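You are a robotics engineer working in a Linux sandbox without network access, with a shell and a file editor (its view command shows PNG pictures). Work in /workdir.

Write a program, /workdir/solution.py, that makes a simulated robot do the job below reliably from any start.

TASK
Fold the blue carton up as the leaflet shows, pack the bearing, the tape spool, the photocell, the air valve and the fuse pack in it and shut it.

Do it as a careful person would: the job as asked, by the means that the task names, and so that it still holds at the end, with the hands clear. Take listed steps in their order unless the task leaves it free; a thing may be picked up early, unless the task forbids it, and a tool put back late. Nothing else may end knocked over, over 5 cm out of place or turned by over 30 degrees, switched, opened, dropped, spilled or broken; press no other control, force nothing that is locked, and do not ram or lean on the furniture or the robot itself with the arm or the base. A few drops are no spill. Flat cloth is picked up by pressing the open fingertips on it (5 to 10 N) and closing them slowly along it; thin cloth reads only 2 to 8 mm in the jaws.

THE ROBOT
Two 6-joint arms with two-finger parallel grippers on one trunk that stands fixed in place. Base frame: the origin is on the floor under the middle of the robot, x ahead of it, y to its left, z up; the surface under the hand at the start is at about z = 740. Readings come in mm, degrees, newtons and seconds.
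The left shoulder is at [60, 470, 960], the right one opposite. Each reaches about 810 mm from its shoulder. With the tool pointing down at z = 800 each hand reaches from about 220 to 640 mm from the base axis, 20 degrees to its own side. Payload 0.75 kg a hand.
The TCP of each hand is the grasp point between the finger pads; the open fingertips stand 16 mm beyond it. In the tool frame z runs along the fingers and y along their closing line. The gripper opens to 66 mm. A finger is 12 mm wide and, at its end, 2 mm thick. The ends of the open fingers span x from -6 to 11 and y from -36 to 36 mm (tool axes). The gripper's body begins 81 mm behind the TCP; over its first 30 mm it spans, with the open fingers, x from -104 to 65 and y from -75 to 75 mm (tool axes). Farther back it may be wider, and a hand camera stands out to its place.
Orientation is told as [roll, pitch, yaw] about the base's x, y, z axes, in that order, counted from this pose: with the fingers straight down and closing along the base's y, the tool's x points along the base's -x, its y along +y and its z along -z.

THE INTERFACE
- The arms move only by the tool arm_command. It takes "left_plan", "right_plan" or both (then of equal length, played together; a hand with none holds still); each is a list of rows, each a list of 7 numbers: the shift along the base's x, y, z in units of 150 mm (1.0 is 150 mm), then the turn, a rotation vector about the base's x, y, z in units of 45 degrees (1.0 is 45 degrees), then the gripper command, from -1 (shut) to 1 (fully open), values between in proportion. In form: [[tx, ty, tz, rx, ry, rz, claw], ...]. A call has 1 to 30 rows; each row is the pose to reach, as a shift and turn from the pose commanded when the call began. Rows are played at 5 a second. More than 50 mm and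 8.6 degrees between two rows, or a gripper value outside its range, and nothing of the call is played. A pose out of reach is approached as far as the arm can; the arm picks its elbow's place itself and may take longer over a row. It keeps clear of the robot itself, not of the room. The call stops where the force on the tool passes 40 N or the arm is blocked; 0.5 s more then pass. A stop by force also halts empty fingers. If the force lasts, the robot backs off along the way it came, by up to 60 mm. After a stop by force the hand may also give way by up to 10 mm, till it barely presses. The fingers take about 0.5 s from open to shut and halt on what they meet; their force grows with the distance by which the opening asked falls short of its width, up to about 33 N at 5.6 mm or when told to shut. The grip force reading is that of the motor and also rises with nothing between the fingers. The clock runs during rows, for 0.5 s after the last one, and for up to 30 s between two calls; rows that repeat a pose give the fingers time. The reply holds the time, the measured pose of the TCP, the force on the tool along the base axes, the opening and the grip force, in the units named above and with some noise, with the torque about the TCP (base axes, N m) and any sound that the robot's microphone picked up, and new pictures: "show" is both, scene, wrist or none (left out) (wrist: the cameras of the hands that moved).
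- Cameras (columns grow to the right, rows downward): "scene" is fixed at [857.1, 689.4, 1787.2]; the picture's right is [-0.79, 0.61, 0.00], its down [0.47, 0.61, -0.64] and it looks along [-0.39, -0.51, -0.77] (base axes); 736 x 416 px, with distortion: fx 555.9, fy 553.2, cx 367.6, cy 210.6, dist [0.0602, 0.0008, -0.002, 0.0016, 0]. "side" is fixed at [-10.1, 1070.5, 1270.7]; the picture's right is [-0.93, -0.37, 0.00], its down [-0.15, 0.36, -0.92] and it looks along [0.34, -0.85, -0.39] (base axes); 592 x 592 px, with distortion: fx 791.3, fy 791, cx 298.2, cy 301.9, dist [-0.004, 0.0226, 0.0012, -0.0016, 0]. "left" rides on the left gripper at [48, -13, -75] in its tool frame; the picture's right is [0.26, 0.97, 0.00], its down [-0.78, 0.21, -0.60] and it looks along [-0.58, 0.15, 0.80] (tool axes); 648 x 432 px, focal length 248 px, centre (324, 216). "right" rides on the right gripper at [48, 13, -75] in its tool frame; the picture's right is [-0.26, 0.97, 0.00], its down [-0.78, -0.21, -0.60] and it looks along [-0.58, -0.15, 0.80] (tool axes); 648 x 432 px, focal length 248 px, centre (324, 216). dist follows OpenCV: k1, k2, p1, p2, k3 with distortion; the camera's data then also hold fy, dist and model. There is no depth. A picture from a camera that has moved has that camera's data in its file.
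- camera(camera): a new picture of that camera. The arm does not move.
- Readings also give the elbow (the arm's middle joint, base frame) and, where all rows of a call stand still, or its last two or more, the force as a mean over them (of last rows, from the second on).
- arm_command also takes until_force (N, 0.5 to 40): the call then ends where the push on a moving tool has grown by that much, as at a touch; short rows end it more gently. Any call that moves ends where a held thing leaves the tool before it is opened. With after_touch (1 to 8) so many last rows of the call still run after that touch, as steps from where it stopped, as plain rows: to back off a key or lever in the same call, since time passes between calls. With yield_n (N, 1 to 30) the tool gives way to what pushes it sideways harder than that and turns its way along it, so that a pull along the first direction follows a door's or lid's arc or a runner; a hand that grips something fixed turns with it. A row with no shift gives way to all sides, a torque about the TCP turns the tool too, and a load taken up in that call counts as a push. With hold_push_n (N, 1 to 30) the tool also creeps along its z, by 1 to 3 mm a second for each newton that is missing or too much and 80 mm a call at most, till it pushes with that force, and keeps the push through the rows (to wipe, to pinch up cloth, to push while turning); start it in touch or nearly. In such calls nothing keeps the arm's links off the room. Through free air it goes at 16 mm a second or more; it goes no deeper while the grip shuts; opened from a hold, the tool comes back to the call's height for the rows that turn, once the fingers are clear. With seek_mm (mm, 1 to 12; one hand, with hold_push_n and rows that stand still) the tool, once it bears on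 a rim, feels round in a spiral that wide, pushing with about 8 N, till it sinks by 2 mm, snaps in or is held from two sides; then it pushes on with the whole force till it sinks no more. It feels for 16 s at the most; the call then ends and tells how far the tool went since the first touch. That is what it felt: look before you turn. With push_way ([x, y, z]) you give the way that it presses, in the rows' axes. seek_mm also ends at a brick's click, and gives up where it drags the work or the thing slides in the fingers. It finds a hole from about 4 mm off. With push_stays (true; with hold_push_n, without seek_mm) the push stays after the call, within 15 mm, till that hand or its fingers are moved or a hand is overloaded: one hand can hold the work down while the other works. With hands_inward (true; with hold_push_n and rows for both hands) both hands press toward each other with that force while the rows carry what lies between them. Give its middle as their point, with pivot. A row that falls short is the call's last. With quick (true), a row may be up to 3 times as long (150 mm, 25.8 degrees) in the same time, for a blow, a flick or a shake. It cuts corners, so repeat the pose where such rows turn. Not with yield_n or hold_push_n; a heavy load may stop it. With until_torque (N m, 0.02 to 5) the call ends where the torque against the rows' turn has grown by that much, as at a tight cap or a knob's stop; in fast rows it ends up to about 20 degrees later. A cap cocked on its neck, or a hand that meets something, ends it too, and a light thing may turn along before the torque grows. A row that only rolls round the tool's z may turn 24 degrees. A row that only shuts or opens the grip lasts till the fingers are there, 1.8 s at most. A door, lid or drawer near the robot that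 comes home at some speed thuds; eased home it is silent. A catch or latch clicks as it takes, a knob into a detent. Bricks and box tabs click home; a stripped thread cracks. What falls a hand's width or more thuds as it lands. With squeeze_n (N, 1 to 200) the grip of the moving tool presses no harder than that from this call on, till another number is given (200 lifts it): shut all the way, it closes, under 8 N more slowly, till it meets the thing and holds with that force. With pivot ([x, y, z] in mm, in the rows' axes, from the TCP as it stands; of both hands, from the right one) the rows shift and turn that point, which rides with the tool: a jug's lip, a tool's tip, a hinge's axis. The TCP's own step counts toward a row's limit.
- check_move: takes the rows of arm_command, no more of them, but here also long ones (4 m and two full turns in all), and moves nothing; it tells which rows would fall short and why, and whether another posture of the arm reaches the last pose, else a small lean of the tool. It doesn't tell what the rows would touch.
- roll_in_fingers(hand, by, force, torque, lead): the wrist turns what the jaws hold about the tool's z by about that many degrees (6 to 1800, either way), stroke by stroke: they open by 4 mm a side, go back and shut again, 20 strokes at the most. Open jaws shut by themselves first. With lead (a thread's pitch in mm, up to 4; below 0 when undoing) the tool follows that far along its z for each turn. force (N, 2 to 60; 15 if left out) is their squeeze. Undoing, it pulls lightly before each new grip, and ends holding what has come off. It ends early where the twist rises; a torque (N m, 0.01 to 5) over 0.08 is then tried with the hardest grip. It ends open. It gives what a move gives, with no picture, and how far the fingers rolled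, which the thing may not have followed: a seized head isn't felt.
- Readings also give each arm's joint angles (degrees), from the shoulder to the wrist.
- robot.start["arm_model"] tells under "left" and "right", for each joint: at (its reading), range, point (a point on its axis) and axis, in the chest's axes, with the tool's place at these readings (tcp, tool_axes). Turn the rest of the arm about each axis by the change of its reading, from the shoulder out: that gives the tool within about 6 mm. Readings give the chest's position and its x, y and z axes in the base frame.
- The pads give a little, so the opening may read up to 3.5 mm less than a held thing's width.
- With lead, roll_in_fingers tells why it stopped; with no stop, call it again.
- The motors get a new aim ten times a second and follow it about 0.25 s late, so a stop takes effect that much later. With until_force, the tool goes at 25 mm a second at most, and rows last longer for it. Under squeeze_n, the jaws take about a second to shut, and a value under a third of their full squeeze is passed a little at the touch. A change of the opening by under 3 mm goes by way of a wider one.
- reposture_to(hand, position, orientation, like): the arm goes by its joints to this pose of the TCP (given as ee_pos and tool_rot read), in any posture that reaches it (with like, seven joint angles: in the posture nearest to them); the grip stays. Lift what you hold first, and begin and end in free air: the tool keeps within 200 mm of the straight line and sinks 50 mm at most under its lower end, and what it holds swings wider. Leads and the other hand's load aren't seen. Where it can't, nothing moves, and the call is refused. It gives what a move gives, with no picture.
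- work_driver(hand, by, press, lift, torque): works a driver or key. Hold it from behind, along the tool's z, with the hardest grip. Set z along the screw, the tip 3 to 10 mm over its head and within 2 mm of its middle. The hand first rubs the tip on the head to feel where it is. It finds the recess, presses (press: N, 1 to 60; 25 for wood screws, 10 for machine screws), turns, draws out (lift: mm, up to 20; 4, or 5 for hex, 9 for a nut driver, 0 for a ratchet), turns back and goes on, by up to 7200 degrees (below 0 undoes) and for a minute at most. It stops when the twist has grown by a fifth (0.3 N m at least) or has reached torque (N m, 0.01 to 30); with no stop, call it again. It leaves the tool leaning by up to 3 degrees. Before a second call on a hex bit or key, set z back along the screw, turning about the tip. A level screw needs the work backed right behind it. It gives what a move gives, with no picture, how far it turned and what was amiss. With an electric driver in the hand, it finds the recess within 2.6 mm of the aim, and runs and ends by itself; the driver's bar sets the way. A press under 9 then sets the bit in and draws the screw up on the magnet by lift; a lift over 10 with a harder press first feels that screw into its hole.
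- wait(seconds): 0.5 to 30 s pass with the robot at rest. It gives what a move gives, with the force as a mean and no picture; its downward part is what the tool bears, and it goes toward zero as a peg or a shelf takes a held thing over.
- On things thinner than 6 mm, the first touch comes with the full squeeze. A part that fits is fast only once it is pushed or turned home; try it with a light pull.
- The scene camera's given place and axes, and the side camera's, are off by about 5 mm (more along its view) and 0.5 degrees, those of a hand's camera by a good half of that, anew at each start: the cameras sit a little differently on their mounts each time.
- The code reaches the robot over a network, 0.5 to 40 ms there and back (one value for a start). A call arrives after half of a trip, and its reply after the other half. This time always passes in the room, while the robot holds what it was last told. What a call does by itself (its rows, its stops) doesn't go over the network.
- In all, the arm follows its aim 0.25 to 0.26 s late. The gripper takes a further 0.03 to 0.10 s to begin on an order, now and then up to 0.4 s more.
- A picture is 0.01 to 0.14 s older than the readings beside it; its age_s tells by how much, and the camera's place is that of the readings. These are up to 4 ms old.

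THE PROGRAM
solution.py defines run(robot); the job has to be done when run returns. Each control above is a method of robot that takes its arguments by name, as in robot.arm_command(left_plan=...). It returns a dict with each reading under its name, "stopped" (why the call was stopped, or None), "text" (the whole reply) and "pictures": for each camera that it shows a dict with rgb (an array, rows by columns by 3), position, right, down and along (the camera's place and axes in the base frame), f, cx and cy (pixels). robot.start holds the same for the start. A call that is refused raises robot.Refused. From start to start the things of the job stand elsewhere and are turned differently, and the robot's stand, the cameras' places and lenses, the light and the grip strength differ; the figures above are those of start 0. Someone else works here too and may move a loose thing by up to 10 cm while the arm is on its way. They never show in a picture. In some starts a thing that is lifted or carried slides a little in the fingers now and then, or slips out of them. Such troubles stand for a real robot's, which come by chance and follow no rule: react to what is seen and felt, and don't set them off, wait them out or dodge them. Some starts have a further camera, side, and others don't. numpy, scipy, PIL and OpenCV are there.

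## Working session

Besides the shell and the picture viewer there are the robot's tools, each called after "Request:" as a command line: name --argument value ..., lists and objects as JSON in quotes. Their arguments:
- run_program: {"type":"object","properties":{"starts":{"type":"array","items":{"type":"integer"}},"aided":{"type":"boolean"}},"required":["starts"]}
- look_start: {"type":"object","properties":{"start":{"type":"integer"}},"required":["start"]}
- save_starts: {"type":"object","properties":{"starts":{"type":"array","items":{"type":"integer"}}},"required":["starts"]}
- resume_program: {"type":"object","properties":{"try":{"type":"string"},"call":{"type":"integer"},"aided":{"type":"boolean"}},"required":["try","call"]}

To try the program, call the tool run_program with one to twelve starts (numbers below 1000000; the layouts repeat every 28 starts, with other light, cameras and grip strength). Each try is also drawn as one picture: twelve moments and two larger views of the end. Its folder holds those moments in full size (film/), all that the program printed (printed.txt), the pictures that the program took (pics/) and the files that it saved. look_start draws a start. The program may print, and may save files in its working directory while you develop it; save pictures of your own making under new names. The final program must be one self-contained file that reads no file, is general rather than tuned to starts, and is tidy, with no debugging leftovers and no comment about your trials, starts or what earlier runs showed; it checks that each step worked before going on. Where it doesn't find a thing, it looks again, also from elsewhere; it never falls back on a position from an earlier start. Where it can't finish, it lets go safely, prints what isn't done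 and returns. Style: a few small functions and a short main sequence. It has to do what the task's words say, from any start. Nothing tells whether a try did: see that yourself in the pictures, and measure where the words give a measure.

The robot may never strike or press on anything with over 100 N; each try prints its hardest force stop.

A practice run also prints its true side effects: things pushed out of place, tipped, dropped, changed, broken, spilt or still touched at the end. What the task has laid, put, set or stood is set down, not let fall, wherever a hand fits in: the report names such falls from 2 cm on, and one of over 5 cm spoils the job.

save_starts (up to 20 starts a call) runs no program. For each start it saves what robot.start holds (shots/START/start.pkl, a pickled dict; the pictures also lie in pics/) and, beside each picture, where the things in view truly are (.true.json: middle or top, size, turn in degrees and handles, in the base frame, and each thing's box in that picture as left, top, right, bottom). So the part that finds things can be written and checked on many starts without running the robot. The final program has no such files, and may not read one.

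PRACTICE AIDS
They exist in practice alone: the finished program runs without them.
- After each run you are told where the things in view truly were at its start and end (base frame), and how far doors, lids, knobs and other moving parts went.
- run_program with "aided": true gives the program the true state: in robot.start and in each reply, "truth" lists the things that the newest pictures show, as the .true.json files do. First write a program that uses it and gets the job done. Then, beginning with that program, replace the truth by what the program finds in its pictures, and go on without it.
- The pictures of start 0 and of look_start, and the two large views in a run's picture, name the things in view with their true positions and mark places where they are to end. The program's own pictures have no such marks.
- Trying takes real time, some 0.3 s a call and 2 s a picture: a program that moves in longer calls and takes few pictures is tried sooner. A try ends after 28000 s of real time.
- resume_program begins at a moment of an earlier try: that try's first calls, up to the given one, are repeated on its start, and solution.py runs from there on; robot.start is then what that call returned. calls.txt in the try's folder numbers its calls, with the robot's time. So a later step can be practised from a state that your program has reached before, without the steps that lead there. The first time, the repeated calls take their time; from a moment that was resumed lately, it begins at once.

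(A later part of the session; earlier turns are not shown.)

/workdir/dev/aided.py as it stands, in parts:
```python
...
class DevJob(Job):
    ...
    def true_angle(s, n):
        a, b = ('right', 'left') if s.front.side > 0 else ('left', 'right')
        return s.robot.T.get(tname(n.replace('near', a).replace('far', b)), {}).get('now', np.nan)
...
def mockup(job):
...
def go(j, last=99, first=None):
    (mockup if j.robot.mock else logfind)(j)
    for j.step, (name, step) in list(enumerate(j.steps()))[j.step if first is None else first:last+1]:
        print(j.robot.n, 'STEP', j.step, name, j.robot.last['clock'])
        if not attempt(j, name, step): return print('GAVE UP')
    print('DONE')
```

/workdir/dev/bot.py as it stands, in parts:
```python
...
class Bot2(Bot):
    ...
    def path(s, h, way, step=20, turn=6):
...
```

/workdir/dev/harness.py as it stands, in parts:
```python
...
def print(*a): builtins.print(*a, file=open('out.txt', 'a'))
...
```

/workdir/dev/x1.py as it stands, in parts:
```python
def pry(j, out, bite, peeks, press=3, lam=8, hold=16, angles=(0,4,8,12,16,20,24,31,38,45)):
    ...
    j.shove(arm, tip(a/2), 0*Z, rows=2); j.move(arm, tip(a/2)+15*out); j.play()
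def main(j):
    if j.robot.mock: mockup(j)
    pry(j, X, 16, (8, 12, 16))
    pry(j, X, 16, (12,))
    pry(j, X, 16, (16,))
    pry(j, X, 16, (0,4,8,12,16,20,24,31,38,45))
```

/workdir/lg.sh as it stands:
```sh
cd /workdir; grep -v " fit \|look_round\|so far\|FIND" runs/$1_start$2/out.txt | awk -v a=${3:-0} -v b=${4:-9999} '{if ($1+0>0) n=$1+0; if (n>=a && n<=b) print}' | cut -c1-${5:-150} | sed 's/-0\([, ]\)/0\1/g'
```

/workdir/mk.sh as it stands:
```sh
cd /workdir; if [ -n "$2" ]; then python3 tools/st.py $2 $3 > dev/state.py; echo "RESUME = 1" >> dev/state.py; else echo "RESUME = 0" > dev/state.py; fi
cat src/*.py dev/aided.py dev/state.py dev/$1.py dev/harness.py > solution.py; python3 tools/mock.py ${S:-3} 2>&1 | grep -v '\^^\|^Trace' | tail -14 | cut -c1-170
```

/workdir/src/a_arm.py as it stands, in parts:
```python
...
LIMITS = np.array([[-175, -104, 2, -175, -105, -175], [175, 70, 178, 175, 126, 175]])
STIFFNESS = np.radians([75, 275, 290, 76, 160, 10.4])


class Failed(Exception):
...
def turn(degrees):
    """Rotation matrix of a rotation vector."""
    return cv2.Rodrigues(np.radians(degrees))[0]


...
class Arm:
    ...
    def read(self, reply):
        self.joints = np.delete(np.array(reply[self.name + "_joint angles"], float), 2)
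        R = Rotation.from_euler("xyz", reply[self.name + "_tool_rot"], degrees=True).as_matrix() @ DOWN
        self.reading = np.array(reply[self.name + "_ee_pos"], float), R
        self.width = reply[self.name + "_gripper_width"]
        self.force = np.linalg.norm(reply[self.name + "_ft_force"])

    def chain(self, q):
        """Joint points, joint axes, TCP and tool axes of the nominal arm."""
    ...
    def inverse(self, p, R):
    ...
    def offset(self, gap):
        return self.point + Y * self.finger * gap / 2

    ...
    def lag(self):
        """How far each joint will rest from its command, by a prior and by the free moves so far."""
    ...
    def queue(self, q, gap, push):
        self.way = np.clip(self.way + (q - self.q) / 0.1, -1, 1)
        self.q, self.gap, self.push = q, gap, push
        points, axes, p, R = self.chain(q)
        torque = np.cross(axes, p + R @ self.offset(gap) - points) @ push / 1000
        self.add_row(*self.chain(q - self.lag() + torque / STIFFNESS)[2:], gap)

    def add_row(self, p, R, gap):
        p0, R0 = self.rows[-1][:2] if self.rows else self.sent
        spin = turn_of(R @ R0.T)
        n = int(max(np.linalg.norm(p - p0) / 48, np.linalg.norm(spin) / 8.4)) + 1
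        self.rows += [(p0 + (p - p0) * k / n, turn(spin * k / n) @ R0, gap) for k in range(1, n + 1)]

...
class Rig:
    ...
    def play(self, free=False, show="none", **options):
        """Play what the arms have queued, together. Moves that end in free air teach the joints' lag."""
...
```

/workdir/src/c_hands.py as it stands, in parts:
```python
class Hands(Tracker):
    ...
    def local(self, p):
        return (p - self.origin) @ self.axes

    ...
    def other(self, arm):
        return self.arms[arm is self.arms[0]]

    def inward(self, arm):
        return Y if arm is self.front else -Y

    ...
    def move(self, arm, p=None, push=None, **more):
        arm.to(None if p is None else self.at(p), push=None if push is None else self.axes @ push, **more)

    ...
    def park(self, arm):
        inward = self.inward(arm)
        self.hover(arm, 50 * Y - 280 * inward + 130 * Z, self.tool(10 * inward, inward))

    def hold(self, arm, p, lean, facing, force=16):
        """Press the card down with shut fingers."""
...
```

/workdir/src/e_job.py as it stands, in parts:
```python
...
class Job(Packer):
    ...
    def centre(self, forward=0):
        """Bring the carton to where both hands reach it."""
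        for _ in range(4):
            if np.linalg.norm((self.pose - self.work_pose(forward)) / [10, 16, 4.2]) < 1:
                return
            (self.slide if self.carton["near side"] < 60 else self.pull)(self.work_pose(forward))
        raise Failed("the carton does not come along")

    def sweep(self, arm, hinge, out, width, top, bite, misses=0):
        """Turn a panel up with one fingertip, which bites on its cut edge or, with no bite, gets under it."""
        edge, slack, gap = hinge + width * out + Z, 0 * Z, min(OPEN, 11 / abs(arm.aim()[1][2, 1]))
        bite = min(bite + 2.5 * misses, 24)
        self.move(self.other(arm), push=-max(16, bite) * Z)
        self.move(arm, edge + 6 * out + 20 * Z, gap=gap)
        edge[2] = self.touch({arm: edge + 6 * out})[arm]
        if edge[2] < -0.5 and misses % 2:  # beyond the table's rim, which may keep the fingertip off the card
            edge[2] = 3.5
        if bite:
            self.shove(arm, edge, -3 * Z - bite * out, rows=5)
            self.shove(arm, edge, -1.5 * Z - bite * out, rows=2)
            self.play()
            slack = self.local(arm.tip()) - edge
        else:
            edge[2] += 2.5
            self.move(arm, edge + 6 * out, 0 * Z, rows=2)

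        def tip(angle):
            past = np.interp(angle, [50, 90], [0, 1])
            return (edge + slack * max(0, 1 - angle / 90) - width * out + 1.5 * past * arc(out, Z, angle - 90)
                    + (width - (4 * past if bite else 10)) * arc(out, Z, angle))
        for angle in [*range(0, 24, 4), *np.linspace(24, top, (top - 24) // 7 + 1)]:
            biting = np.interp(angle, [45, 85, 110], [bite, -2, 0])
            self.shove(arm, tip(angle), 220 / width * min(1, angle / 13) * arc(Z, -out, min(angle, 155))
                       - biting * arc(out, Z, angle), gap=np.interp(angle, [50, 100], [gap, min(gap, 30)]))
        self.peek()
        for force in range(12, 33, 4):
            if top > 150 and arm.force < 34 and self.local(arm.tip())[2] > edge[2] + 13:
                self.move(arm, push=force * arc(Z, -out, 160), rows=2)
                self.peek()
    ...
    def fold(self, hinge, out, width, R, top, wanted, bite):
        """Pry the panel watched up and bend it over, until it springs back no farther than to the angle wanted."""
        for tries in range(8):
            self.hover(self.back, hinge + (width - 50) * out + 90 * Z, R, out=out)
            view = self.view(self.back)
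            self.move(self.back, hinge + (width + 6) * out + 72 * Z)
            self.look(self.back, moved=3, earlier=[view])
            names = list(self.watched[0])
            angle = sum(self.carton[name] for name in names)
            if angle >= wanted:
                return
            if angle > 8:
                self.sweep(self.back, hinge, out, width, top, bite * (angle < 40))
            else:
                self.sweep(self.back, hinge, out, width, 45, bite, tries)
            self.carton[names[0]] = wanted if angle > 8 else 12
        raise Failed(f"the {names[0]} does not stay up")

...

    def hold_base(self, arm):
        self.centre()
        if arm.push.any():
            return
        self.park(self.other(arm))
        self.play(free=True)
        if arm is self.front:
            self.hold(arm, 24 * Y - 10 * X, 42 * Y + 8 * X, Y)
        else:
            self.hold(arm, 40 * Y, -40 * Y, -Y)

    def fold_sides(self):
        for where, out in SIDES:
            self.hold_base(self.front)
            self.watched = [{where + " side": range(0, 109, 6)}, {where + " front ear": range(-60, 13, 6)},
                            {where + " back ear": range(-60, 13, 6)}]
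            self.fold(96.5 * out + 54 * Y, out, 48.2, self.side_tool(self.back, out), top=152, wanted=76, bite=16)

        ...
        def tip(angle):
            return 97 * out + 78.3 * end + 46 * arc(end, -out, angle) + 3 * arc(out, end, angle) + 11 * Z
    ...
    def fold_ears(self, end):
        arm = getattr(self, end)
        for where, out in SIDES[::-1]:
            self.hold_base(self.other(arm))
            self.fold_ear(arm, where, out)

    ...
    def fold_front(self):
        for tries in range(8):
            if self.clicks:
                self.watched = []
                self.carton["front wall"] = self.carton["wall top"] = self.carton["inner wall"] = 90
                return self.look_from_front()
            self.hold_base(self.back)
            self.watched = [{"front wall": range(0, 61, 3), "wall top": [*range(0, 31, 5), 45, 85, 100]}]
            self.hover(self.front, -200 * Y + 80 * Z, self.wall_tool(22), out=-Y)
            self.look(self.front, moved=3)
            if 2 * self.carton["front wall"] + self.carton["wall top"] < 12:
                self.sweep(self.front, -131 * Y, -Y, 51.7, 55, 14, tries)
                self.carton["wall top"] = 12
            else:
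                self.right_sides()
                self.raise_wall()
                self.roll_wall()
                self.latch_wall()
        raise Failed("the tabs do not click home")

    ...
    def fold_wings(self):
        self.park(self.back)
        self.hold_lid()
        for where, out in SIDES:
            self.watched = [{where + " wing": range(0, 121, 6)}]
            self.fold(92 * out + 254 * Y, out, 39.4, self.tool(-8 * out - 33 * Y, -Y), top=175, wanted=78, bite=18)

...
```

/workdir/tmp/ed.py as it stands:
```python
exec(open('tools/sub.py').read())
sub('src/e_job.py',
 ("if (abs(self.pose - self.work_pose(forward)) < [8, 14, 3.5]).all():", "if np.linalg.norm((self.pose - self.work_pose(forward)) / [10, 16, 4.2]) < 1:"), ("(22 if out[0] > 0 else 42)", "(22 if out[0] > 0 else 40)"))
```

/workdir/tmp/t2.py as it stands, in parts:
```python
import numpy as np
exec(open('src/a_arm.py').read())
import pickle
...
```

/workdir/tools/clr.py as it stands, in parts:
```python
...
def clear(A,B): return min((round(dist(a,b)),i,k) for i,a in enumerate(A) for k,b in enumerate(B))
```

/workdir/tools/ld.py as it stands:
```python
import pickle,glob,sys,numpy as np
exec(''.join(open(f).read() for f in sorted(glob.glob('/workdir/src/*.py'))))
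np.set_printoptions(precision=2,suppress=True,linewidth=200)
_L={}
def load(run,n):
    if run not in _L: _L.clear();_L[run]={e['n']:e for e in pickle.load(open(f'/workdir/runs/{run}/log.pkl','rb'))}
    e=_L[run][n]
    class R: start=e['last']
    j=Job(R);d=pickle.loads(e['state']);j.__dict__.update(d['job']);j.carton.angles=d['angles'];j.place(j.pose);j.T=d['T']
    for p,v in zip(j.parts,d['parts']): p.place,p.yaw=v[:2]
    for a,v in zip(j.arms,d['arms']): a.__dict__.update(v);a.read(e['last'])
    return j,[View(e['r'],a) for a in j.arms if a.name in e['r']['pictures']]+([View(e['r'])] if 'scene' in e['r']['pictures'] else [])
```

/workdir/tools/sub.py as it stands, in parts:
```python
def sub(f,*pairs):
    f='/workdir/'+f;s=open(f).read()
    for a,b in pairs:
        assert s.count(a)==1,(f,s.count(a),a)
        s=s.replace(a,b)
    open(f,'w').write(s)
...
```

Request:
resume_program --try "097_start161" --call 29 --aided true

```text
start 161: the program ran to its end; ended at 139 s after 31 calls; force stops 0; side effects: kit box is still touched; picture: runs/099_start161/film.png
truly, at the start (base frame, mm): blue carton middle [392.0, 117.0, 741.0], turned 159.0 degrees; bearing middle [527.0, 391.0, 749.0], turned -152.0 degrees; blue carton inside top [392.0, 115.0, 743.0], turned 159.0 degrees; tape spool middle [426.0, 369.0, 749.0], turned -170.0 degrees; photocell middle [320.0, 371.0, 749.0], turned 113.0 degrees; air valve middle [352.0, -259.0, 750.0], turned -29.0 degrees; fuse pack middle [458.0, -267.0, 749.0], turned 55.0 degrees; blue carton right front ear middle [318.0, 260.0, 741.0], turned to -0.0 degrees (shut 90.0, open 0.0); blue carton back wall middle [354.0, 18.0, 741.0], turned to -0.0 degrees (shut 90.0, open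 0.0); blue carton lid middle [318.0, -76.0, 741.0], turned to 0.0 degrees (shut 90.0, open 0.0); blue carton left lid wing middle [420.0, -118.0, 741.0], turned to 0.0 degrees (shut 90.0, open 0.0); blue carton left back ear middle [467.0, -25.0, 741.0], turned to 0.0 degrees (shut 90.0, open 0.0); blue carton inner wall middle [450.0, 266.0, 741.0], turned to 0.0 degrees (shut 90.0, open 0.0); blue carton wall top middle [440.0, 241.0, 741.0], turned to -0.0 degrees (shut 90.0, open 0.0); blue carton front wall middle [430.0, 215.0, 741.0], turned to -0.0 degrees (shut 90.0, open 0.0); blue carton right lid wing middle [214.0, -39.0, 741.0], turned to 0.0 degrees (shut 90.0, open 0.0)
truly, at the end (base frame, mm): blue carton middle [408.0, 12.0, 741.0], turned -176.0 degrees; bearing middle [527.0, 391.0, 749.0], turned -152.0 degrees; blue carton inside top [409.0, 11.0, 743.0], turned -176.0 degrees; tape spool middle [426.0, 369.0, 749.0], turned -170.0 degrees; photocell middle [347.0, 425.0, 749.0], turned 115.0 degrees; air valve middle [334.0, -411.0, 750.0], turned -27.0 degrees; fuse pack middle [498.0, -374.0, 749.0], turned 55.0 degrees; blue carton right side middle [288.0, 3.0, 745.0], turned to 7.3 degrees (shut 90.0, open 0.0); blue carton right back ear middle [297.0, -102.0, 745.0], turned to 0.2 degrees (shut 90.0, open 0.0); blue carton back wall middle [417.0, -93.0, 741.0], turned to 0.1 degrees (shut 90.0, open 0.0); blue carton left side middle [529.0, 22.0, 742.0], turned to 0.1 degrees (shut 90.0, open 0.0); blue carton front wall middle [400.0, 118.0, 742.0], turned to 0.0 degrees (shut 90.0, open 0.0); blue carton left back ear middle [537.0, -83.0, 742.0], turned to 0.2 degrees (shut 90.0, open 0.0); blue carton wall top middle [398.0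, 145.0, 742.0], turned to -0.0 degrees (shut 90.0, open 0.0); blue carton right front ear middle [280.0, 110.0, 745.0], turned to -0.0 degrees (shut 90.0, open 0.0); blue carton right lid wing middle [314.0, -205.0, 742.0], turned to 0.0 degrees (shut 90.0, open 0.0)
truly, parts that move: blue carton right front ear turns from 90 (shut) to 0 (open) degrees: -0 at the start, -0 to -0 on the way, -0 at the end; blue carton back wall turns from 90 (shut) to 0 (open) degrees: -0 at the start, -0 to 0.1 on the way, 0.1 at the end; blue carton lid turns from 90 (shut) to 0 (open) degrees: 0 at the start, -0.1 to 0 on the way, -0.1 at the end; blue carton left lid wing turns from 90 (shut) to 0 (open) degrees: 0 at the start, 0 to 0 on the way, 0 at the end; blue carton left back ear turns from 90 (shut) to 0 (open) degrees: 0 at the start, 0 to 0.2 on the way, 0.2 at the end; blue carton inner wall turns from 90 (shut) to 0 (open) degrees: 0 at the start, 0 to 0 on the way, 0 at the end; blue carton wall top turns from 90 (shut) to 0 (open) degrees: -0 at the start, -0 to -0 on the way, -0 at the end; blue carton front wall turns from 90 (shut) to 0 (open) degrees: -0 at the start, -0 to 0.1 on the way, 0 at the end
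```

```bash
cd /workdir && grep "PRY\|!!\|Error" $(ls -d runs/* | tail -1)/out.txt
```

```text
PRY 16 3 8 -2,3,0 8:5.6(-2,3,-2 F10,-7,-8) 12:8.2(-2,3,-3 F13,-2,-9) 16:11.2(-2,4,-4 F14,-0,-9)
PRY 16 3 8 -2,0,0 12:9.0(-0,1,-3 F14,-2,-7)
PRY 16 3 8 -1,2,-0 16:11.1(-1,3,-4 F13,-2,-8)
PRY 16 3 8 -2,2,-0 0:0.2(-0,0,0 F12,-3,-1) 4:1.7(-1,1,-2 F10,-6,-9) 8:6.2(-1,1,-1 F11,-5,-9) 12:9.6(-2,3,-2 F14,-1,-8) 16:11.8(-3,4,-3 F14,-0,-8) 20:12.3(-2,4,-6 F14,2,-8) 24:16.0(-2,4,-6 F12,-2,-9) 31:23.0(-1,5,-6 F14,0,-6) 38:26.1(1,5,-8 F14,-1,-6) 45:7.3(-40,24,-4 F-1,1,-5)
```

```bash
cd /workdir && python3 - <<'E'
s=open('dev/x1.py').read()
s=s[:s.index('def main')]+'''def main(j):
    if j.robot.mock: mockup(j)
    for a in (45, 38, 31, 24, 20):
        pry(j, X, 16, (a,))
        if j.true_angle('near side') > 1: break
'''
open('dev/x1.py','w').write(s)
E
sh mk.sh x1 097_start161 29
```

```text
ok 54 calls 44 s
```

Request:
resume_program --try "097_start161" --call 29 --aided true

```text
start 161: the program ran to its end; ended at 105 s after 5 calls; force stops 0; side effects: kit box is still touched; picture: runs/100_start161/film.png
truly, at the start (base frame, mm): blue carton middle [392.0, 117.0, 741.0], turned 159.0 degrees; bearing middle [527.0, 391.0, 749.0], turned -152.0 degrees; blue carton inside top [392.0, 115.0, 743.0], turned 159.0 degrees; tape spool middle [426.0, 369.0, 749.0], turned -170.0 degrees; photocell middle [320.0, 371.0, 749.0], turned 113.0 degrees; air valve middle [352.0, -259.0, 750.0], turned -29.0 degrees; fuse pack middle [458.0, -267.0, 749.0], turned 55.0 degrees; blue carton right front ear middle [318.0, 260.0, 741.0], turned to -0.0 degrees (shut 90.0, open 0.0); blue carton back wall middle [354.0, 18.0, 741.0], turned to -0.0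 degrees (shut 90.0, open 0.0); blue carton lid middle [318.0, -76.0, 741.0], turned to 0.0 degrees (shut 90.0, open 0.0); blue carton left lid wing middle [420.0, -118.0, 741.0], turned to 0.0 degrees (shut 90.0, open 0.0); blue carton left back ear middle [467.0, -25.0, 741.0], turned to 0.0 degrees (shut 90.0, open 0.0); blue carton inner wall middle [450.0, 266.0, 741.0], turned to 0.0 degrees (shut 90.0, open 0.0); blue carton wall top middle [440.0, 241.0, 741.0], turned to -0.0 degrees (shut 90.0, open 0.0); blue carton front wall middle [430.0, 215.0, 741.0], turned to -0.0 degrees (shut 90.0, open 0.0); blue carton right lid wing middle [214.0, -39.0, 741.0], turned to 0.0 degrees (shut 90.0, open 0.0)
truly, at the end (base frame, mm): blue carton middle [404.0, 13.0, 741.0], turned -177.0 degrees; bearing middle [527.0, 391.0, 749.0], turned -152.0 degrees; blue carton inside top [404.0, 11.0, 743.0], turned -177.0 degrees; tape spool middle [426.0, 369.0, 749.0], turned -170.0 degrees; photocell middle [347.0, 425.0, 749.0], turned 115.0 degrees; air valve middle [334.0, -411.0, 750.0], turned -27.0 degrees; fuse pack middle [498.0, -374.0, 749.0], turned 55.0 degrees; blue carton right side middle [283.0, 7.0, 743.0], turned to 4.1 degrees (shut 90.0, open 0.0); blue carton right back ear middle [289.0, -98.0, 743.0], turned to 0.0 degrees (shut 90.0, open 0.0); blue carton back wall middle [409.0, -93.0, 741.0], turned to 0.1 degrees (shut 90.0, open 0.0); blue carton left side middle [524.0, 19.0, 742.0], turned to 0.1 degrees (shut 90.0, open 0.0); blue carton front wall middle [399.0, 118.0, 742.0], turned to 0.1 degrees (shut 90.0, open 0.0); blue carton left back ear middle [530.0, -86.0, 742.0], turned to 0.1 degrees (shut 90.0, open 0.0); blue carton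 wall top middle [397.0, 146.0, 742.0], turned to -0.0 degrees (shut 90.0, open 0.0); blue carton right front ear middle [278.0, 114.0, 743.0], turned to -0.0 degrees (shut 90.0, open 0.0); blue carton right lid wing middle [304.0, -202.0, 742.0], turned to 0.1 degrees (shut 90.0, open 0.0)
truly, parts that move: blue carton right front ear turns from 90 (shut) to 0 (open) degrees: -0 at the start, -0 to -0 on the way, -0 at the end; blue carton back wall turns from 90 (shut) to 0 (open) degrees: -0 at the start, -0 to 0.1 on the way, 0.1 at the end; blue carton lid turns from 90 (shut) to 0 (open) degrees: 0 at the start, -0.1 to 0 on the way, -0.1 at the end; blue carton left lid wing turns from 90 (shut) to 0 (open) degrees: 0 at the start, 0 to 0 on the way, 0 at the end; blue carton left back ear turns from 90 (shut) to 0 (open) degrees: 0 at the start, 0 to 0.1 on the way, 0.1 at the end; blue carton inner wall turns from 90 (shut) to 0 (open) degrees: 0 at the start, 0 to 0 on the way, 0 at the end; blue carton wall top turns from 90 (shut) to 0 (open) degrees: -0 at the start, -0 to -0 on the way, -0 at the end; blue carton front wall turns from 90 (shut) to 0 (open) degrees: -0 at the start, -0 to 0.1 on the way, 0.1 at the end
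```

```bash
cd /workdir && grep "PRY\|!!\|Error" $(ls -d runs/* | tail -1)/out.txt
```

```text
PRY 16 3 8 -3,3,-0 45:4.1(-40,23,-4 F0,-0,-5)
```

```bash
cd /workdir && cat tools/sub.py; python3 - <<'E'
exec(open('tools/sub.py').read())
sub('src/e_job.py',
('''    def hold_base(self, arm):
        self.centre()
        if arm.push.any():
            return
        self.park(self.other(arm))
        self.play(free=True)
        if arm is self.front:
            self.hold(arm, 24 * Y - 10 * X, 42 * Y + 8 * X, Y)
        else:
            self.hold(arm, 40 * Y, -40 * Y, -Y)
''','''    def hold_base(self, arm, p):
        """Press the base down at p, unless this hand does so already."""
        self.centre()
        if not arm.push.any() or np.linalg.norm(self.local(arm.tip()) - p) > 30:
            self.park(self.other(arm))
            self.play(free=True)
            self.hold(arm, p, 42 * Y + 8 * X if arm is self.front else -40 * Y, self.inward(arm))
'''),
('''            self.hold_base(self.front)
''','''            self.hold_base(self.front, 52 * Y - 45 * out)
'''),
('wanted=76, bite=16','wanted=76, bite=20'),
('self.hold_base(self.other(arm))','self.hold_base(self.other(arm), 40 * Y if arm is self.front else 10 * Y - 10 * X)'),
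('self.hold_base(self.back)','self.hold_base(self.back, 40 * Y)'),
('range(0, 24, 4)','range(0, 24, 3)'),
)
E
cat > dev/s2.py <<'E'
TRIES = 2
def main(j): go(j, 2, 2)
E
sh mk.sh all;  sh mk.sh s2 097_start161 24; cat tools/mock.py | head -80
```

```text
def sub(f,*pairs):
    f='/workdir/'+f;s=open(f).read()
    for a,b in pairs:
        assert s.count(a)==1,(f,s.count(a),a)
        s=s.replace(a,b)
    open(f,'w').write(s)
def func(f,name,new):
    import re
    f='/workdir/'+f;s=open(f).read();m=re.search(r'^( *)def '+name+r'\(.*\n(?:\1 .*\n|\n(?=\1 ))*',s,re.M);assert m,name
    open(f,'w').write(s[:m.start()]+new.lstrip('\n')+s[m.end():])
ok 221 calls 577 s
  fold_wings.fold.sweep.touch right limit (16, [40, 23, 136, 110, 21, -158])
  fold_wings.fold.sweep right limit (17, [40, 23, 135, 109, 21, -157])
  pack.carry_in.put.lower right limit (18, [59, 63, 42, -23, 62, -111])
  pack.carry_in right limit (16, [59, 64, 42, -23, 62, -111])
ok 66 calls 88 s
import sys,os,pickle,traceback;sys.path[:0]=['/workdir/tools','/workdir/dev']
from kin import *
import geo,runpy
from scipy.optimize import nnls
def dist(A,B):
    D=(A[:,None]-B[None]).reshape(-1,3);w=nnls(np.vstack([D.T,np.full(len(D),1e4)]),[0,0,0,1e4])[0];return np.linalg.norm(w@D)
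def check(q,g,n,seen):
    H={h:[P@fk(h,q[h])[1].T+fk(h,q[h])[0] for P in hand_parts(h,g[h])] for h in HANDS};m=[]
    for h in HANDS:
        for i,P in enumerate(H[h]):
            if P[:,0].min()<185 and (d:=dist(P,box((0,172),(-600,600),(790,833))))<10: m.append((f'{h} platform',d,i))
            if i>1 and P[:,2].min()<715: m.append((f'{h} table',0,i))
    for i,A in enumerate(H['left']):
        for j,B in enumerate(H['right']):
            if (A.min(0)<B.max(0)+12).all() and (B.min(0)<A.max(0)+12).all() and (d:=dist(A,B))<12: m.append(('hands',d,(i,j)))
    for k,d,i in m: seen[n,k]=min(seen.get((n,k),(99,)),(round(float(d)),i))
SEEN={}
def tag(): return '.'.join(f.name for f in traceback.extract_stack() if 'solution' in f.filename and f.name not in('run','main','go','attempt','play','call','arm_command','view','look','peek'))+(str([f.lineno for f in traceback.extract_stack() if f.name=='shut_lid'] or ''))
class Mock:
    class Refused(Exception): pass
    def __init__(s,n):
        s.start=pickle.load(open(f'/workdir/shots/{n}/start.pkl','rb'));s.start['truth']=list(geo.truth(n).values())
        s.q={h:joints(s.start,h) for h in HANDS};s.g={h:66 for h in HANDS};s.t=0;s.n=0
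    def rep(s):
        s.n+=1;r=dict(s.start,pictures={},text='clock'+' click'*('latch_wall.hold' in tag()),clock=round(s.t,1))
        for h in HANDS:
            p,R=fk(h,s.q[h]);r[h+'_ee_pos']=list(p);r[h+'_tool_rot']=list(R2rpy(R));r[h+'_joint angles']=list(np.insert(s.q[h],2,0));r[h+'_gripper_width']=s.g[h] or 30*any(f.name in('pack','set_aside') for f in traceback.extract_stack()) or 8*('latch' in tag())
        return r
    def arm_command(s,**k):
        n=len(k.get('left_plan') or k['right_plan']);tr={h:[(s.q[h],s.g[h])]*n for h in HANDS}
        for h in HANDS:
            if h+'_plan' in k:
                p,R=fk(h,s.q[h]);pp,RR=p,R;n=len(k[h+'_plan'])
                for i,w in enumerate(np.array(k[h+'_plan'])):
                    p1,R1=p+w[:3]*150,vr(w[3:6]*45)@R
                    assert np.linalg.norm(p1-pp)<=50 and np.linalg.norm(rv(R1@RR.T))<=8.6
                    q=ik(h,p1,R1,s.q[h]);pp,RR=p1,R1
                    if abs(q-s.q[h]).max()>22 or q[2]<22: SEEN[tag(),h+' jump/q3']=(round(abs(q-s.q[h]).max()),round(q[2]))
                    m=np.minimum(q-[-175,-104,2,-175,-105,-175],[175,70,178,175,126,175]-q)*[1,3,1,1,1,1]
                    if m.min()<20: SEEN[tag(),h+' limit']=min(SEEN.get((tag(),h+' limit'),(99,)),(round(m.min()),list(map(int,q))))
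                    s.q[h]=q;s.g[h]=(w[6]+1)*33;tr[h][i]=(q,s.g[h])
        seen=SEEN
        for i in range(n): check({h:tr[h][i][0] for h in HANDS},{h:tr[h][i][1] for h in HANDS},tag(),seen)
        s.t+=n*.2+.5;return s.rep()
    def reposture_to(s,hand,position,orientation,like):
        s.q[hand]=ik(hand,np.array(position),rpy2R(orientation));return s.rep()
    def wait(s,seconds): return s.rep()
    def camera(s,camera): s.n+=1;return s.start
os.makedirs(D:='/workdir/tmp/mock'+sys.argv[1],exist_ok=True);os.chdir(D);open('out.txt','w');m=Mock(int(sys.argv[1]));runpy.run_path('/workdir/solution.py')['run'](m);print('ok',m.n,'calls',round(m.t),'s');[print(' ',*k,v) for k,v in SEEN.items()]
```

Request:
resume_program --try "097_start161" --call 24 --aided true

```text
start 161: the program ran to its end; ended at 269 s after 71 calls; force stops 0; side effects: kit box is still touched; picture: runs/101_start161/film.png
truly, at the start (base frame, mm): blue carton middle [392.0, 117.0, 741.0], turned 159.0 degrees; bearing middle [527.0, 391.0, 749.0], turned -152.0 degrees; blue carton inside top [392.0, 115.0, 743.0], turned 159.0 degrees; tape spool middle [426.0, 369.0, 749.0], turned -170.0 degrees; photocell middle [320.0, 371.0, 749.0], turned 113.0 degrees; air valve middle [352.0, -259.0, 750.0], turned -29.0 degrees; fuse pack middle [458.0, -267.0, 749.0], turned 55.0 degrees; blue carton right front ear middle [318.0, 260.0, 741.0], turned to -0.0 degrees (shut 90.0, open 0.0); blue carton back wall middle [354.0, 18.0, 741.0], turned to -0.0 degrees (shut 90.0, open 0.0); blue carton lid middle [318.0, -76.0, 741.0], turned to 0.0 degrees (shut 90.0, open 0.0); blue carton left lid wing middle [420.0, -118.0, 741.0], turned to 0.0 degrees (shut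 90.0, open 0.0); blue carton left back ear middle [467.0, -25.0, 741.0], turned to 0.0 degrees (shut 90.0, open 0.0); blue carton inner wall middle [450.0, 266.0, 741.0], turned to 0.0 degrees (shut 90.0, open 0.0); blue carton wall top middle [440.0, 241.0, 741.0], turned to -0.0 degrees (shut 90.0, open 0.0); blue carton front wall middle [430.0, 215.0, 741.0], turned to -0.0 degrees (shut 90.0, open 0.0); blue carton right lid wing middle [214.0, -39.0, 741.0], turned to 0.0 degrees (shut 90.0, open 0.0)
truly, at the end (base frame, mm): blue carton middle [393.0, 9.0, 741.0], turned 178.0 degrees; bearing middle [527.0, 391.0, 749.0], turned -152.0 degrees; blue carton inside top [393.0, 7.0, 743.0], turned 178.0 degrees; tape spool middle [426.0, 369.0, 749.0], turned -170.0 degrees; photocell middle [347.0, 425.0, 749.0], turned 115.0 degrees; air valve middle [334.0, -411.0, 750.0], turned -27.0 degrees; fuse pack middle [498.0, -374.0, 749.0], turned 55.0 degrees; blue carton right side middle [297.0, 12.0, 766.0], turned to 89.9 degrees (shut 90.0, open 0.0); blue carton back wall middle [390.0, -97.0, 742.0], turned to 0.2 degrees (shut 90.0, open 0.0); blue carton left side middle [491.0, 6.0, 766.0], turned to 88.2 degrees (shut 90.0, open 0.0); blue carton right back ear middle [277.0, -86.0, 765.0], turned to -40.0 degrees (shut 90.0, open 0.0); blue carton left back ear middle [499.0, -97.0, 765.0], turned to -24.6 degrees (shut 90.0, open 0.0); blue carton front wall middle [396.0, 115.0, 742.0], turned to 0.3 degrees (shut 90.0, open 0.0); blue carton lid middle [387.0, -197.0, 742.0], turned to -0.2 degrees (shut 90.0, open 0.0); blue carton right front ear middle [281.0, 113.0, 765.0], turned to -40.0 degrees (shut 90.0, open 0.0); blue carton left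 front ear middle [507.0, 110.0, 765.0], turned to -27.9 degrees (shut 90.0, open 0.0)
truly, parts that move: blue carton right front ear turns from 90 (shut) to 0 (open) degrees: -0 at the start, -78.2 to -0 on the way, -40 at the end; blue carton back wall turns from 90 (shut) to 0 (open) degrees: -0 at the start, -0 to 0.3 on the way, 0.2 at the end; blue carton lid turns from 90 (shut) to 0 (open) degrees: 0 at the start, -0.2 to 0 on the way, -0.2 at the end; blue carton left lid wing turns from 90 (shut) to 0 (open) degrees: 0 at the start, 0 to 0 on the way, 0 at the end; blue carton left back ear turns from 90 (shut) to 0 (open) degrees: 0 at the start, -51.1 to 0.1 on the way, -24.6 at the end; blue carton inner wall turns from 90 (shut) to 0 (open) degrees: 0 at the start, 0 to 0 on the way, 0 at the end; blue carton wall top turns from 90 (shut) to 0 (open) degrees: -0 at the start, -0 to -0 on the way, -0 at the end; blue carton front wall turns from 90 (shut) to 0 (open) degrees: -0 at the start, -0 to 0.3 on the way, 0.3 at the end
```

```bash
cd /workdir && sh lg.sh 101 161 0 999 170
```

```text
24 STEP 2 fold the sides up 81.2
25 hold_base r -1,329,129 e -1,-1,-1 F -6,-1,-2 w66/0
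26 hold l -44,51,43 e 1,-1,-2 F 8,-8,3 w0/22
27 hold l -45,52,4 e 0,0,0 F 4,-5,22 w0/23
28 fold r 91,53,94 e -3,-1,4 F 4,5,1 w66/0 [399, 15, 741, -180, 0]
29 fold r 148,55,72 e -3,1,0 F -4,-6,-4 w66/0
29 FIT r ok (107, 105) pose 404,9,179 err 5,-6,-1 wob 0,0,0 ns -0/0 nfe 0/0 nbe 0/0
30 touch r 151,56,1 e 1,2,0 F 4,7,16 w66/0 l -42,50,4 e 0,0,0 F 8,-9,25 w0/22
31 sweep r 143,56,1 e -2,2,0 F 22,7,3 w66/0 l -43,50,4 e -1,-1,0 F -5,-7,26 w0/22
32 sweep r 134,60,25 e 4,5,-10 F 16,-1,-2 w66/1 l -43,51,4 e -1,1,0 F -6,-4,23 w0/23 [402, 13, 741, -179, 0] rs=30
33 fold r 96,54,90 e 1,0,0 F 5,5,2 w66/0 l -43,52,4 e -1,1,0 F -3,1,21 w0/23 rs=9
34 fold r 150,55,70 e 0,1,-2 F -3,-7,-4 w66/0
34 FIT r ok (103, 100) pose 407,7,180 err 5,-6,-1 wob 0,0,0 ns 16/9 nfe -3/0 nbe 0/0
35 touch r 150,55,1 e 0,1,0 F 2,3,14 w66/0 l -39,50,4 e -1,1,0 F -3,2,20 w0/22
36 sweep r 142,56,1 e -3,2,0 F 23,7,3 w66/0 l -39,50,4 e -1,1,0 F -7,-4,23 w0/23
37 sweep r 62,52,28 e 4,-2,4 F 12,13,18 w31/3 l -39,51,4 e 0,2,0 F -1,-1,22 w0/23 [402, 12, 741, -178, 0] rs=144 rbe=-18 rfe=-18
38 sweep r 60,52,24 e 2,-2,1 F 7,5,17 w31/3 rs=150 rbe=-37 rfe=-37
39 sweep r 58,52,20 e -1,-2,-3 F 6,0,10 w30/0 rbe=-62 rs=156 rfe=-62
40 sweep r 57,53,19 e -1,-1,-5 F 3,-4,10 w30/1 rbe=-70 rs=158 rfe=-70
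41 sweep r 57,53,17 e -2,-1,-6 F 5,-4,13 w30/1 rbe=-74 rs=160 rfe=-74
42 sweep r 56,53,17 e -2,-1,-7 F 7,-4,17 w30/1 rbe=-77 rfe=-77
43 sweep r 56,53,16 e -2,-1,-7 F 8,-4,19 w30/1
44 fold r 95,53,89 e 1,-1,-1 F 4,4,1 w66/0 l -39,51,4 e 0,2,0 F -3,1,23 w0/23 rs=92 rbe=-40 rfe=-40
45 fold r 151,55,71 e 0,1,-1 F -4,-6,-5 w66/0
45 FIT r ok (161, 161) pose 410,6,181 err 8,-6,-1 wob 0,0,0 ns 90/92 nfe -42/-40 nbe -36/-40
46 hold_base r 0,330,131 e 0,0,1 F 6,2,-1 w66/0
47 hold l 46,52,46 e 1,0,1 F 1,0,2 w0/23
48 hold l 46,52,4 e 1,0,0 F 1,-5,21 w0/22
49 fold r -93,56,92 e 2,2,2 F 7,5,2 w66/0 [403, 11, 741, -178, 0]
50 fold r -152,57,72 e -1,3,0 F 11,5,1 w66/0
50 FIT r ok (97, 97) pose 408,4,181 err 5,-7,-1 wob 0,0,0 fs 0/0 ffe -0/0 fbe 1/0
51 touch r -153,55,1 e -2,1,0 F 0,2,12 w65/0 l 45,52,4 e 0,1,0 F 0,-3,24 w0/22
52 sweep r -143,54,2 e 1,0,1 F -21,-1,-2 w66/1 l 45,53,4 e 1,2,0 F 13,0,20 w0/23
53 sweep r -128,63,21 e 2,9,-14 F -26,-4,0 w66/1 l 45,54,4 e 1,2,0 F 12,-1,21 w0/23 [394, 7, 741, 179, 0] ls=24
54 fold r -95,53,86 e -1,-1,-4 F -10,-7,-3 w66/0 l 44,53,4 e 0,1,0 F 2,-4,25 w0/23 ls=6
55 fold r -150,54,72 e 1,0,0 F 11,6,2 w66/0
55 FIT r ok (73, 52) pose 403,2,179 err 9,-5,0 wob 0,0,0 fs 58/6 ffe -13/0 fbe -9/0
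56 touch r -150,54,1 e 0,0,0 F -2,1,12 w65/0 l 37,53,4 e 0,1,0 F 7,-9,23 w0/23
57 sweep r -55,52,15 e 9,-2,-8 F -4,-2,0 w30/0 l 37,53,4 e 0,2,0 F 5,-3,19 w0/23 ls=7
58 fold r -94,55,89 e 0,1,-1 F -8,-6,-4 w66/0 l 37,53,4 e 0,2,0 F 4,-4,19 w0/22 [395, 7, 741, 179, 0]
59 fold r -151,55,73 e -1,1,1 F 9,6,2 w66/0
59 FIT r ok (98, 97) pose 401,1,178 err 6,-6,-1 wob 0,0,0 fs 7/7 ffe -0/0 fbe -0/0
60 touch r -151,53,1 e 0,-1,0 F 7,4,11 w65/0 l 33,52,4 e 0,2,0 F 0,-1,26 w0/22
61 sweep r -143,52,2 e 2,-2,1 F 2,1,2 w66/0 l 34,52,4 e 0,2,0 F 4,-5,2 w0/23
61    !! stopped in row 7 (right hand): the arm was blocked (hand on something outside); the commanded pose is now the measured one
Could not fold the sides up: stopped in row 7 (right hand): the arm was blocked (hand on something outside); the commanded pose is now the measured one
62 let_go l 27,4,117 e -1,-1,-3 F 0,1,-4 w10/0
63 let_go r -152,97,115 e 1,0,-5 F -2,-2,-4 w66/0
72 pull r 0,329,132 e 0,-1,2 F 0,0,3 w66/0
73 pull l 99,-19,25 e 2,1,0 F 1,0,6 w2/30
74 pull l 100,-20,108 e 3,0,-2 F 0,0,-5 w66/0 [394, 15, 742, -180, 0] rs=90
74 FIT l ok (284, 280) pose 398,6,179 err 4,-9,-1 wob 0,0,0 fs 7/7 ffe 0/0 fbe -2/0
75 hold_base r 1,330,131 e 1,0,1 F 6,2,0 w66/0
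76 hold l -45,52,47 e 0,0,2 F 0,1,2 w0/21
77 hold l -45,53,4 e 0,1,0 F 9,-8,21 w0/22
78 fold r 94,54,91 e -1,0,1 F 4,5,1 w66/0 [394, 14, 741, -180, 0]
79 fold r 152,53,72 e 1,-1,0 F -4,-7,-4 w66/0
79 FIT r ok (158, 153) pose 398,6,179 err 4,-8,-1 wob 0,0,0 ns 92/90 nfe -42/-40 nbe -48/-40
80 hold_base r 0,329,131 e 0,-1,1 F 6,2,0 w66/0
81 hold l 46,52,44 e 1,0,-1 F 4,-5,3 w0/22
82 hold l 46,53,4 e 1,1,0 F 6,-10,21 w0/22
83 fold r -95,54,89 e -1,0,-1 F 7,4,1 w66/0 [395, 13, 741, -180, 0]
84 fold r -151,54,72 e 0,0,0 F 9,6,2 w66/0
84 FIT r ok (96, 95) pose 399,6,179 err 4,-7,-1 wob 0,0,0 fs 8/7 ffe -1/0 fbe 2/0
85 touch r -151,55,1 e 0,1,0 F 10,7,12 w65/0 l 46,54,4 e 0,2,0 F 1,-4,24 w0/22
86 sweep r -143,53,1 e 2,-1,1 F -18,1,0 w66/0 l 45,55,4 e -1,3,0 F 12,-1,22 w0/22
87 sweep r -65,54,28 e -7,0,5 F -10,-5,7 w31/2 l 47,56,4 e 1,4,0 F -1,4,21 w0/22 [394, 9, 741, 178, 0] ls=139 lbe=-7 lfe=-7
88 sweep r -68,60,22 e -10,6,-1 F -5,2,13 w31/3 lbe=-17 ls=143 lfe=-17
89 sweep r -68,61,20 e -10,7,-3 F -12,-2,14 w31/4 lbe=-24 ls=146 lfe=-24
90 sweep r -67,61,19 e -9,7,-4 F -12,-2,16 w32/5 lbe=-31 ls=148 lfe=-31
91 sweep r -66,61,16 e -7,7,-6 F -12,-3,16 w32/6 lbe=-50 ls=153 lfe=-50
92 sweep r -65,61,15 e -7,7,-7 F -18,-3,22 w32/6 lbe=-51 ls=155 lfe=-58
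93 sweep r -65,61,15 e -6,7,-7 F -18,-4,26 w32/6 [393, 9, 741, 178, 0]
94 fold r -93,55,89 e 1,1,-1 F -10,-7,-4 w66/0 l 48,56,4 e 2,4,0 F 2,-2,24 w0/22 ls=88 lbe=-25
95 fold r -150,57,72 e 1,3,0 F 9,5,1 w66/0 lfe=-28
95 FIT r ok (102, 101) pose 399,4,178 err 6,-5,0 wob 0,0,0 fs 89/88 ffe -28/-28 fbe -17/-25
DONE
clock 269.2
```

```bash
cd /workdir && grep -H "!!.*blocked" runs/*/out.txt | cut -c1-130; cat > tools/blk.py <<'E'
exec(open('/workdir/tools/ld.py').read())
import os,re
np.set_printoptions(precision=1)
for d in sorted(sum((glob.glob(f'/workdir/runs/{r}*') for r in sys.argv[1:]),[])):
    run=os.path.basename(d)
    L={e['n']:e for e in pickle.load(open(f'/workdir/runs/{run}/log.pkl','rb'))}; _L.clear(); _L[run]=L
    for n in sorted(L):
        if n-1 not in L or n<1 or 'state' not in L[n-1] or L[n]['tag']!='sweep': continue
        j,_=load(run,n); st=L[n]['r'].get('stopped') or ''
        a=j.back
        if a.name+'_plan' not in L[n]['kw']: continue
        p,R=a.sent
        if 'blocked' in st:
            k=int(re.search(r'row (\d+)',st)[1]); P=np.array(L[n]['kw'][a.name+'_plan']); p=p+(P[k-1,:3]-P[-1,:3])*150; R=turn(P[k-1,3:6]*45)@turn(P[-1,3:6]*45).T@R
        Q=a.inverse(p,R); dq=Q[np.abs(Q-a.joints).sum(1).argmin()]-a.joints
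        e=np.linalg.norm(p-a.reading[0])
        if 'blocked' in st or e>58: print(run,n,f'{e:.1f}',dq,st[:60])
E
python3 tools/blk.py 101 097_start161 097_start158 096_start151
```

```text
runs/007_start3/out.txt:   !! stopped in row 25 (right hand): the arm was blocked (hand on the other arm); the commanded pose is n
runs/007_start3/out.txt:   !! stopped in row 7 (right hand): the arm was blocked (hand on the other arm); the commanded pose is no
runs/007_start3/out.txt:   !! stopped in row 11 (right hand): the arm was blocked (hand on the other arm); the commanded pose is n
runs/089_start93/out.txt:135    !! stopped in row 6 (right hand): the arm was blocked (hand on something outside); the commanded p
runs/089_start93/out.txt:165    !! stopped in row 4 (right hand): the arm was blocked (hand on something outside); the commanded p
runs/097_start161/out.txt:104    !! stopped in row 3 (right hand): the arm was blocked (hand on something outside); the commanded 
runs/101_start161/out.txt:61    !! stopped in row 7 (right hand): the arm was blocked (hand on something outside); the commanded p
096_start151 34 58.6 [-5.9 -0.6 -1.4 -1.1 -1.3 -0.4] 
096_start151 38 64.7 [-6.7 -0.7 -1.4 -0.  -1.5 -1.2] 
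096_start151 52 61.6 [ 5.1 -1.1  0.3  0.9  1.1  0.8] 
096_start151 70 61.7 [ 5.1 -1.1  0.1  0.8  1.3  0.6] 
096_start151 82 60.7 [ 3.9  2.3  2.  -1.5  1.1  2.3] 
097_start158 41 60.6 [-6.3 -0.6 -1.8 -1.  -1.1 -0.4] 
097_start158 46 65.7 [-6.8 -0.8 -1.8 -0.6 -1.6  0.4] 
097_start158 68 62.1 [ 5.4 -1.3  0.6  0.5  1.3  1.2] 
097_start158 88 62.4 [ 5.5 -1.1  0.1  0.4  1.5  1. ] 
097_start158 89 59.1 [ 5.3 -0.9  0.6  0.2  1.3  1.7] 
097_start158 93 59.4 [ 5.3 -1.3  0.5  0.7  1.  -0. ] 
097_start158 99 62.7 [ 4.2  2.5  1.9 -1.6  1.3  2.1] 
097_start158 100 71.2 [ 4.6  3.   2.2 -1.8  1.4  2.3] 
097_start161 41 61.3 [-6.2 -0.6 -1.6 -0.7 -1.6  0.3] 
097_start161 46 67.9 [-6.9 -0.7 -1.9 -0.5 -1.5  0.4] 
097_start161 68 62.3 [ 5.2 -1.1  0.4  0.7  1.4  1. ] 
097_start161 73 72.1 [ 6.2 -1.   0.5  0.9  1.2  0.5] 
097_start161 93 64.8 [ 5.6 -1.4  0.9  0.6  0.8  0.7] 
097_start161 98 74.8 [ 6.4 -1.1  0.4  0.6  1.6  1.2] 
097_start161 103 85.5 [ 7.5 -1.2  1.   0.8  1.5  0.9] 
097_start161 104 90.5 [ 7.8 -2.4  1.4  0.4  1.9  1.6] stopped in row 3 (right hand): the arm was blocked (hand on 
097_start161 126 63.6 [ 5.4 -1.4  0.8  0.8  1.   0.7] 
097_start161 131 71.7 [ 6.2 -1.4  1.3  1.   1.   0.4] 
101_start161 31 61.4 [-6.2 -0.6 -1.5 -1.3 -1.2 -0.5] 
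101_start161 32 61.4 [-6.  -1.9 -1.2 -1.1 -0.8 -1.2] 
101_start161 36 60.1 [-6.3 -0.7 -1.4  0.3 -1.3 -1.7] 
101_start161 52 75.7 [ 6.4 -0.8  0.   0.5  2.   1.5] 
101_start161 53 71.0 [ 6.1 -0.8  0.6  0.7  1.6  1.3] 
101_start161 61 89.7 [ 7.9 -0.9  1.3  0.4  1.8  0.6] stopped in row 7 (right hand): the arm was blocked (hand on 
101_start161 86 75.8 [ 6.6 -1.1  1.2  0.8  1.1  0.6] 
101_start161 92 61.8 [ 4.1  2.4  1.9 -1.5  1.2  2.3] 
101_start161 93 70.5 [ 4.6  2.9  2.1 -2.   1.4  2.7] 
```

```bash
cd /workdir && python3 - <<'E'
exec(open('tools/sub.py').read())
sub('src/a_arm.py',
('''        torque = np.cross(axes, p + R @ self.offset(gap) - points) @ push / 1000
        self.add_row(*self.chain(q - self.lag() + torque / STIFFNESS)[2:], gap)
''','''        bend = np.cross(axes, p + R @ self.offset(gap) - points) @ push / 1000 / STIFFNESS
        self.add_row(*self.chain(q - self.lag() + bend / max(1, abs(bend[0]) / MOST_BEND))[2:], gap)
'''),
('''STIFFNESS = np.radians([75, 275, 290, 76, 160, 10.4])
''','''STIFFNESS = np.radians([75, 275, 290, 76, 160, 10.4])
MOST_BEND = 6.8
'''))
sub('src/e_job.py',
('''        bite = min(bite + 2.5 * misses, 24)
        self.move(self.other(arm), push=-max(16, bite) * Z)
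''','''        bite = min(bite + 2.5 * misses, 23)
        self.move(self.other(arm), push=-max(16, bite + 4) * Z)
'''),
('top, bite * (angle < 40))','top, 0.8 * bite * (angle < 40))'),
('wanted=78, bite=18','wanted=78, bite=20'),
('51.7, 55, 14, tries','51.7, 55, 17, tries'),
)
E
sh mk.sh all
```

```text
ok 221 calls 577 s
  fold_wings.fold.sweep.touch right limit (16, [40, 23, 136, 110, 21, -158])
  fold_wings.fold.sweep right limit (17, [40, 23, 135, 109, 21, -157])
  pack.carry_in.put.lower right limit (18, [59, 63, 42, -23, 62, -111])
  pack.carry_in right limit (16, [59, 64, 42, -23, 62, -111])
```

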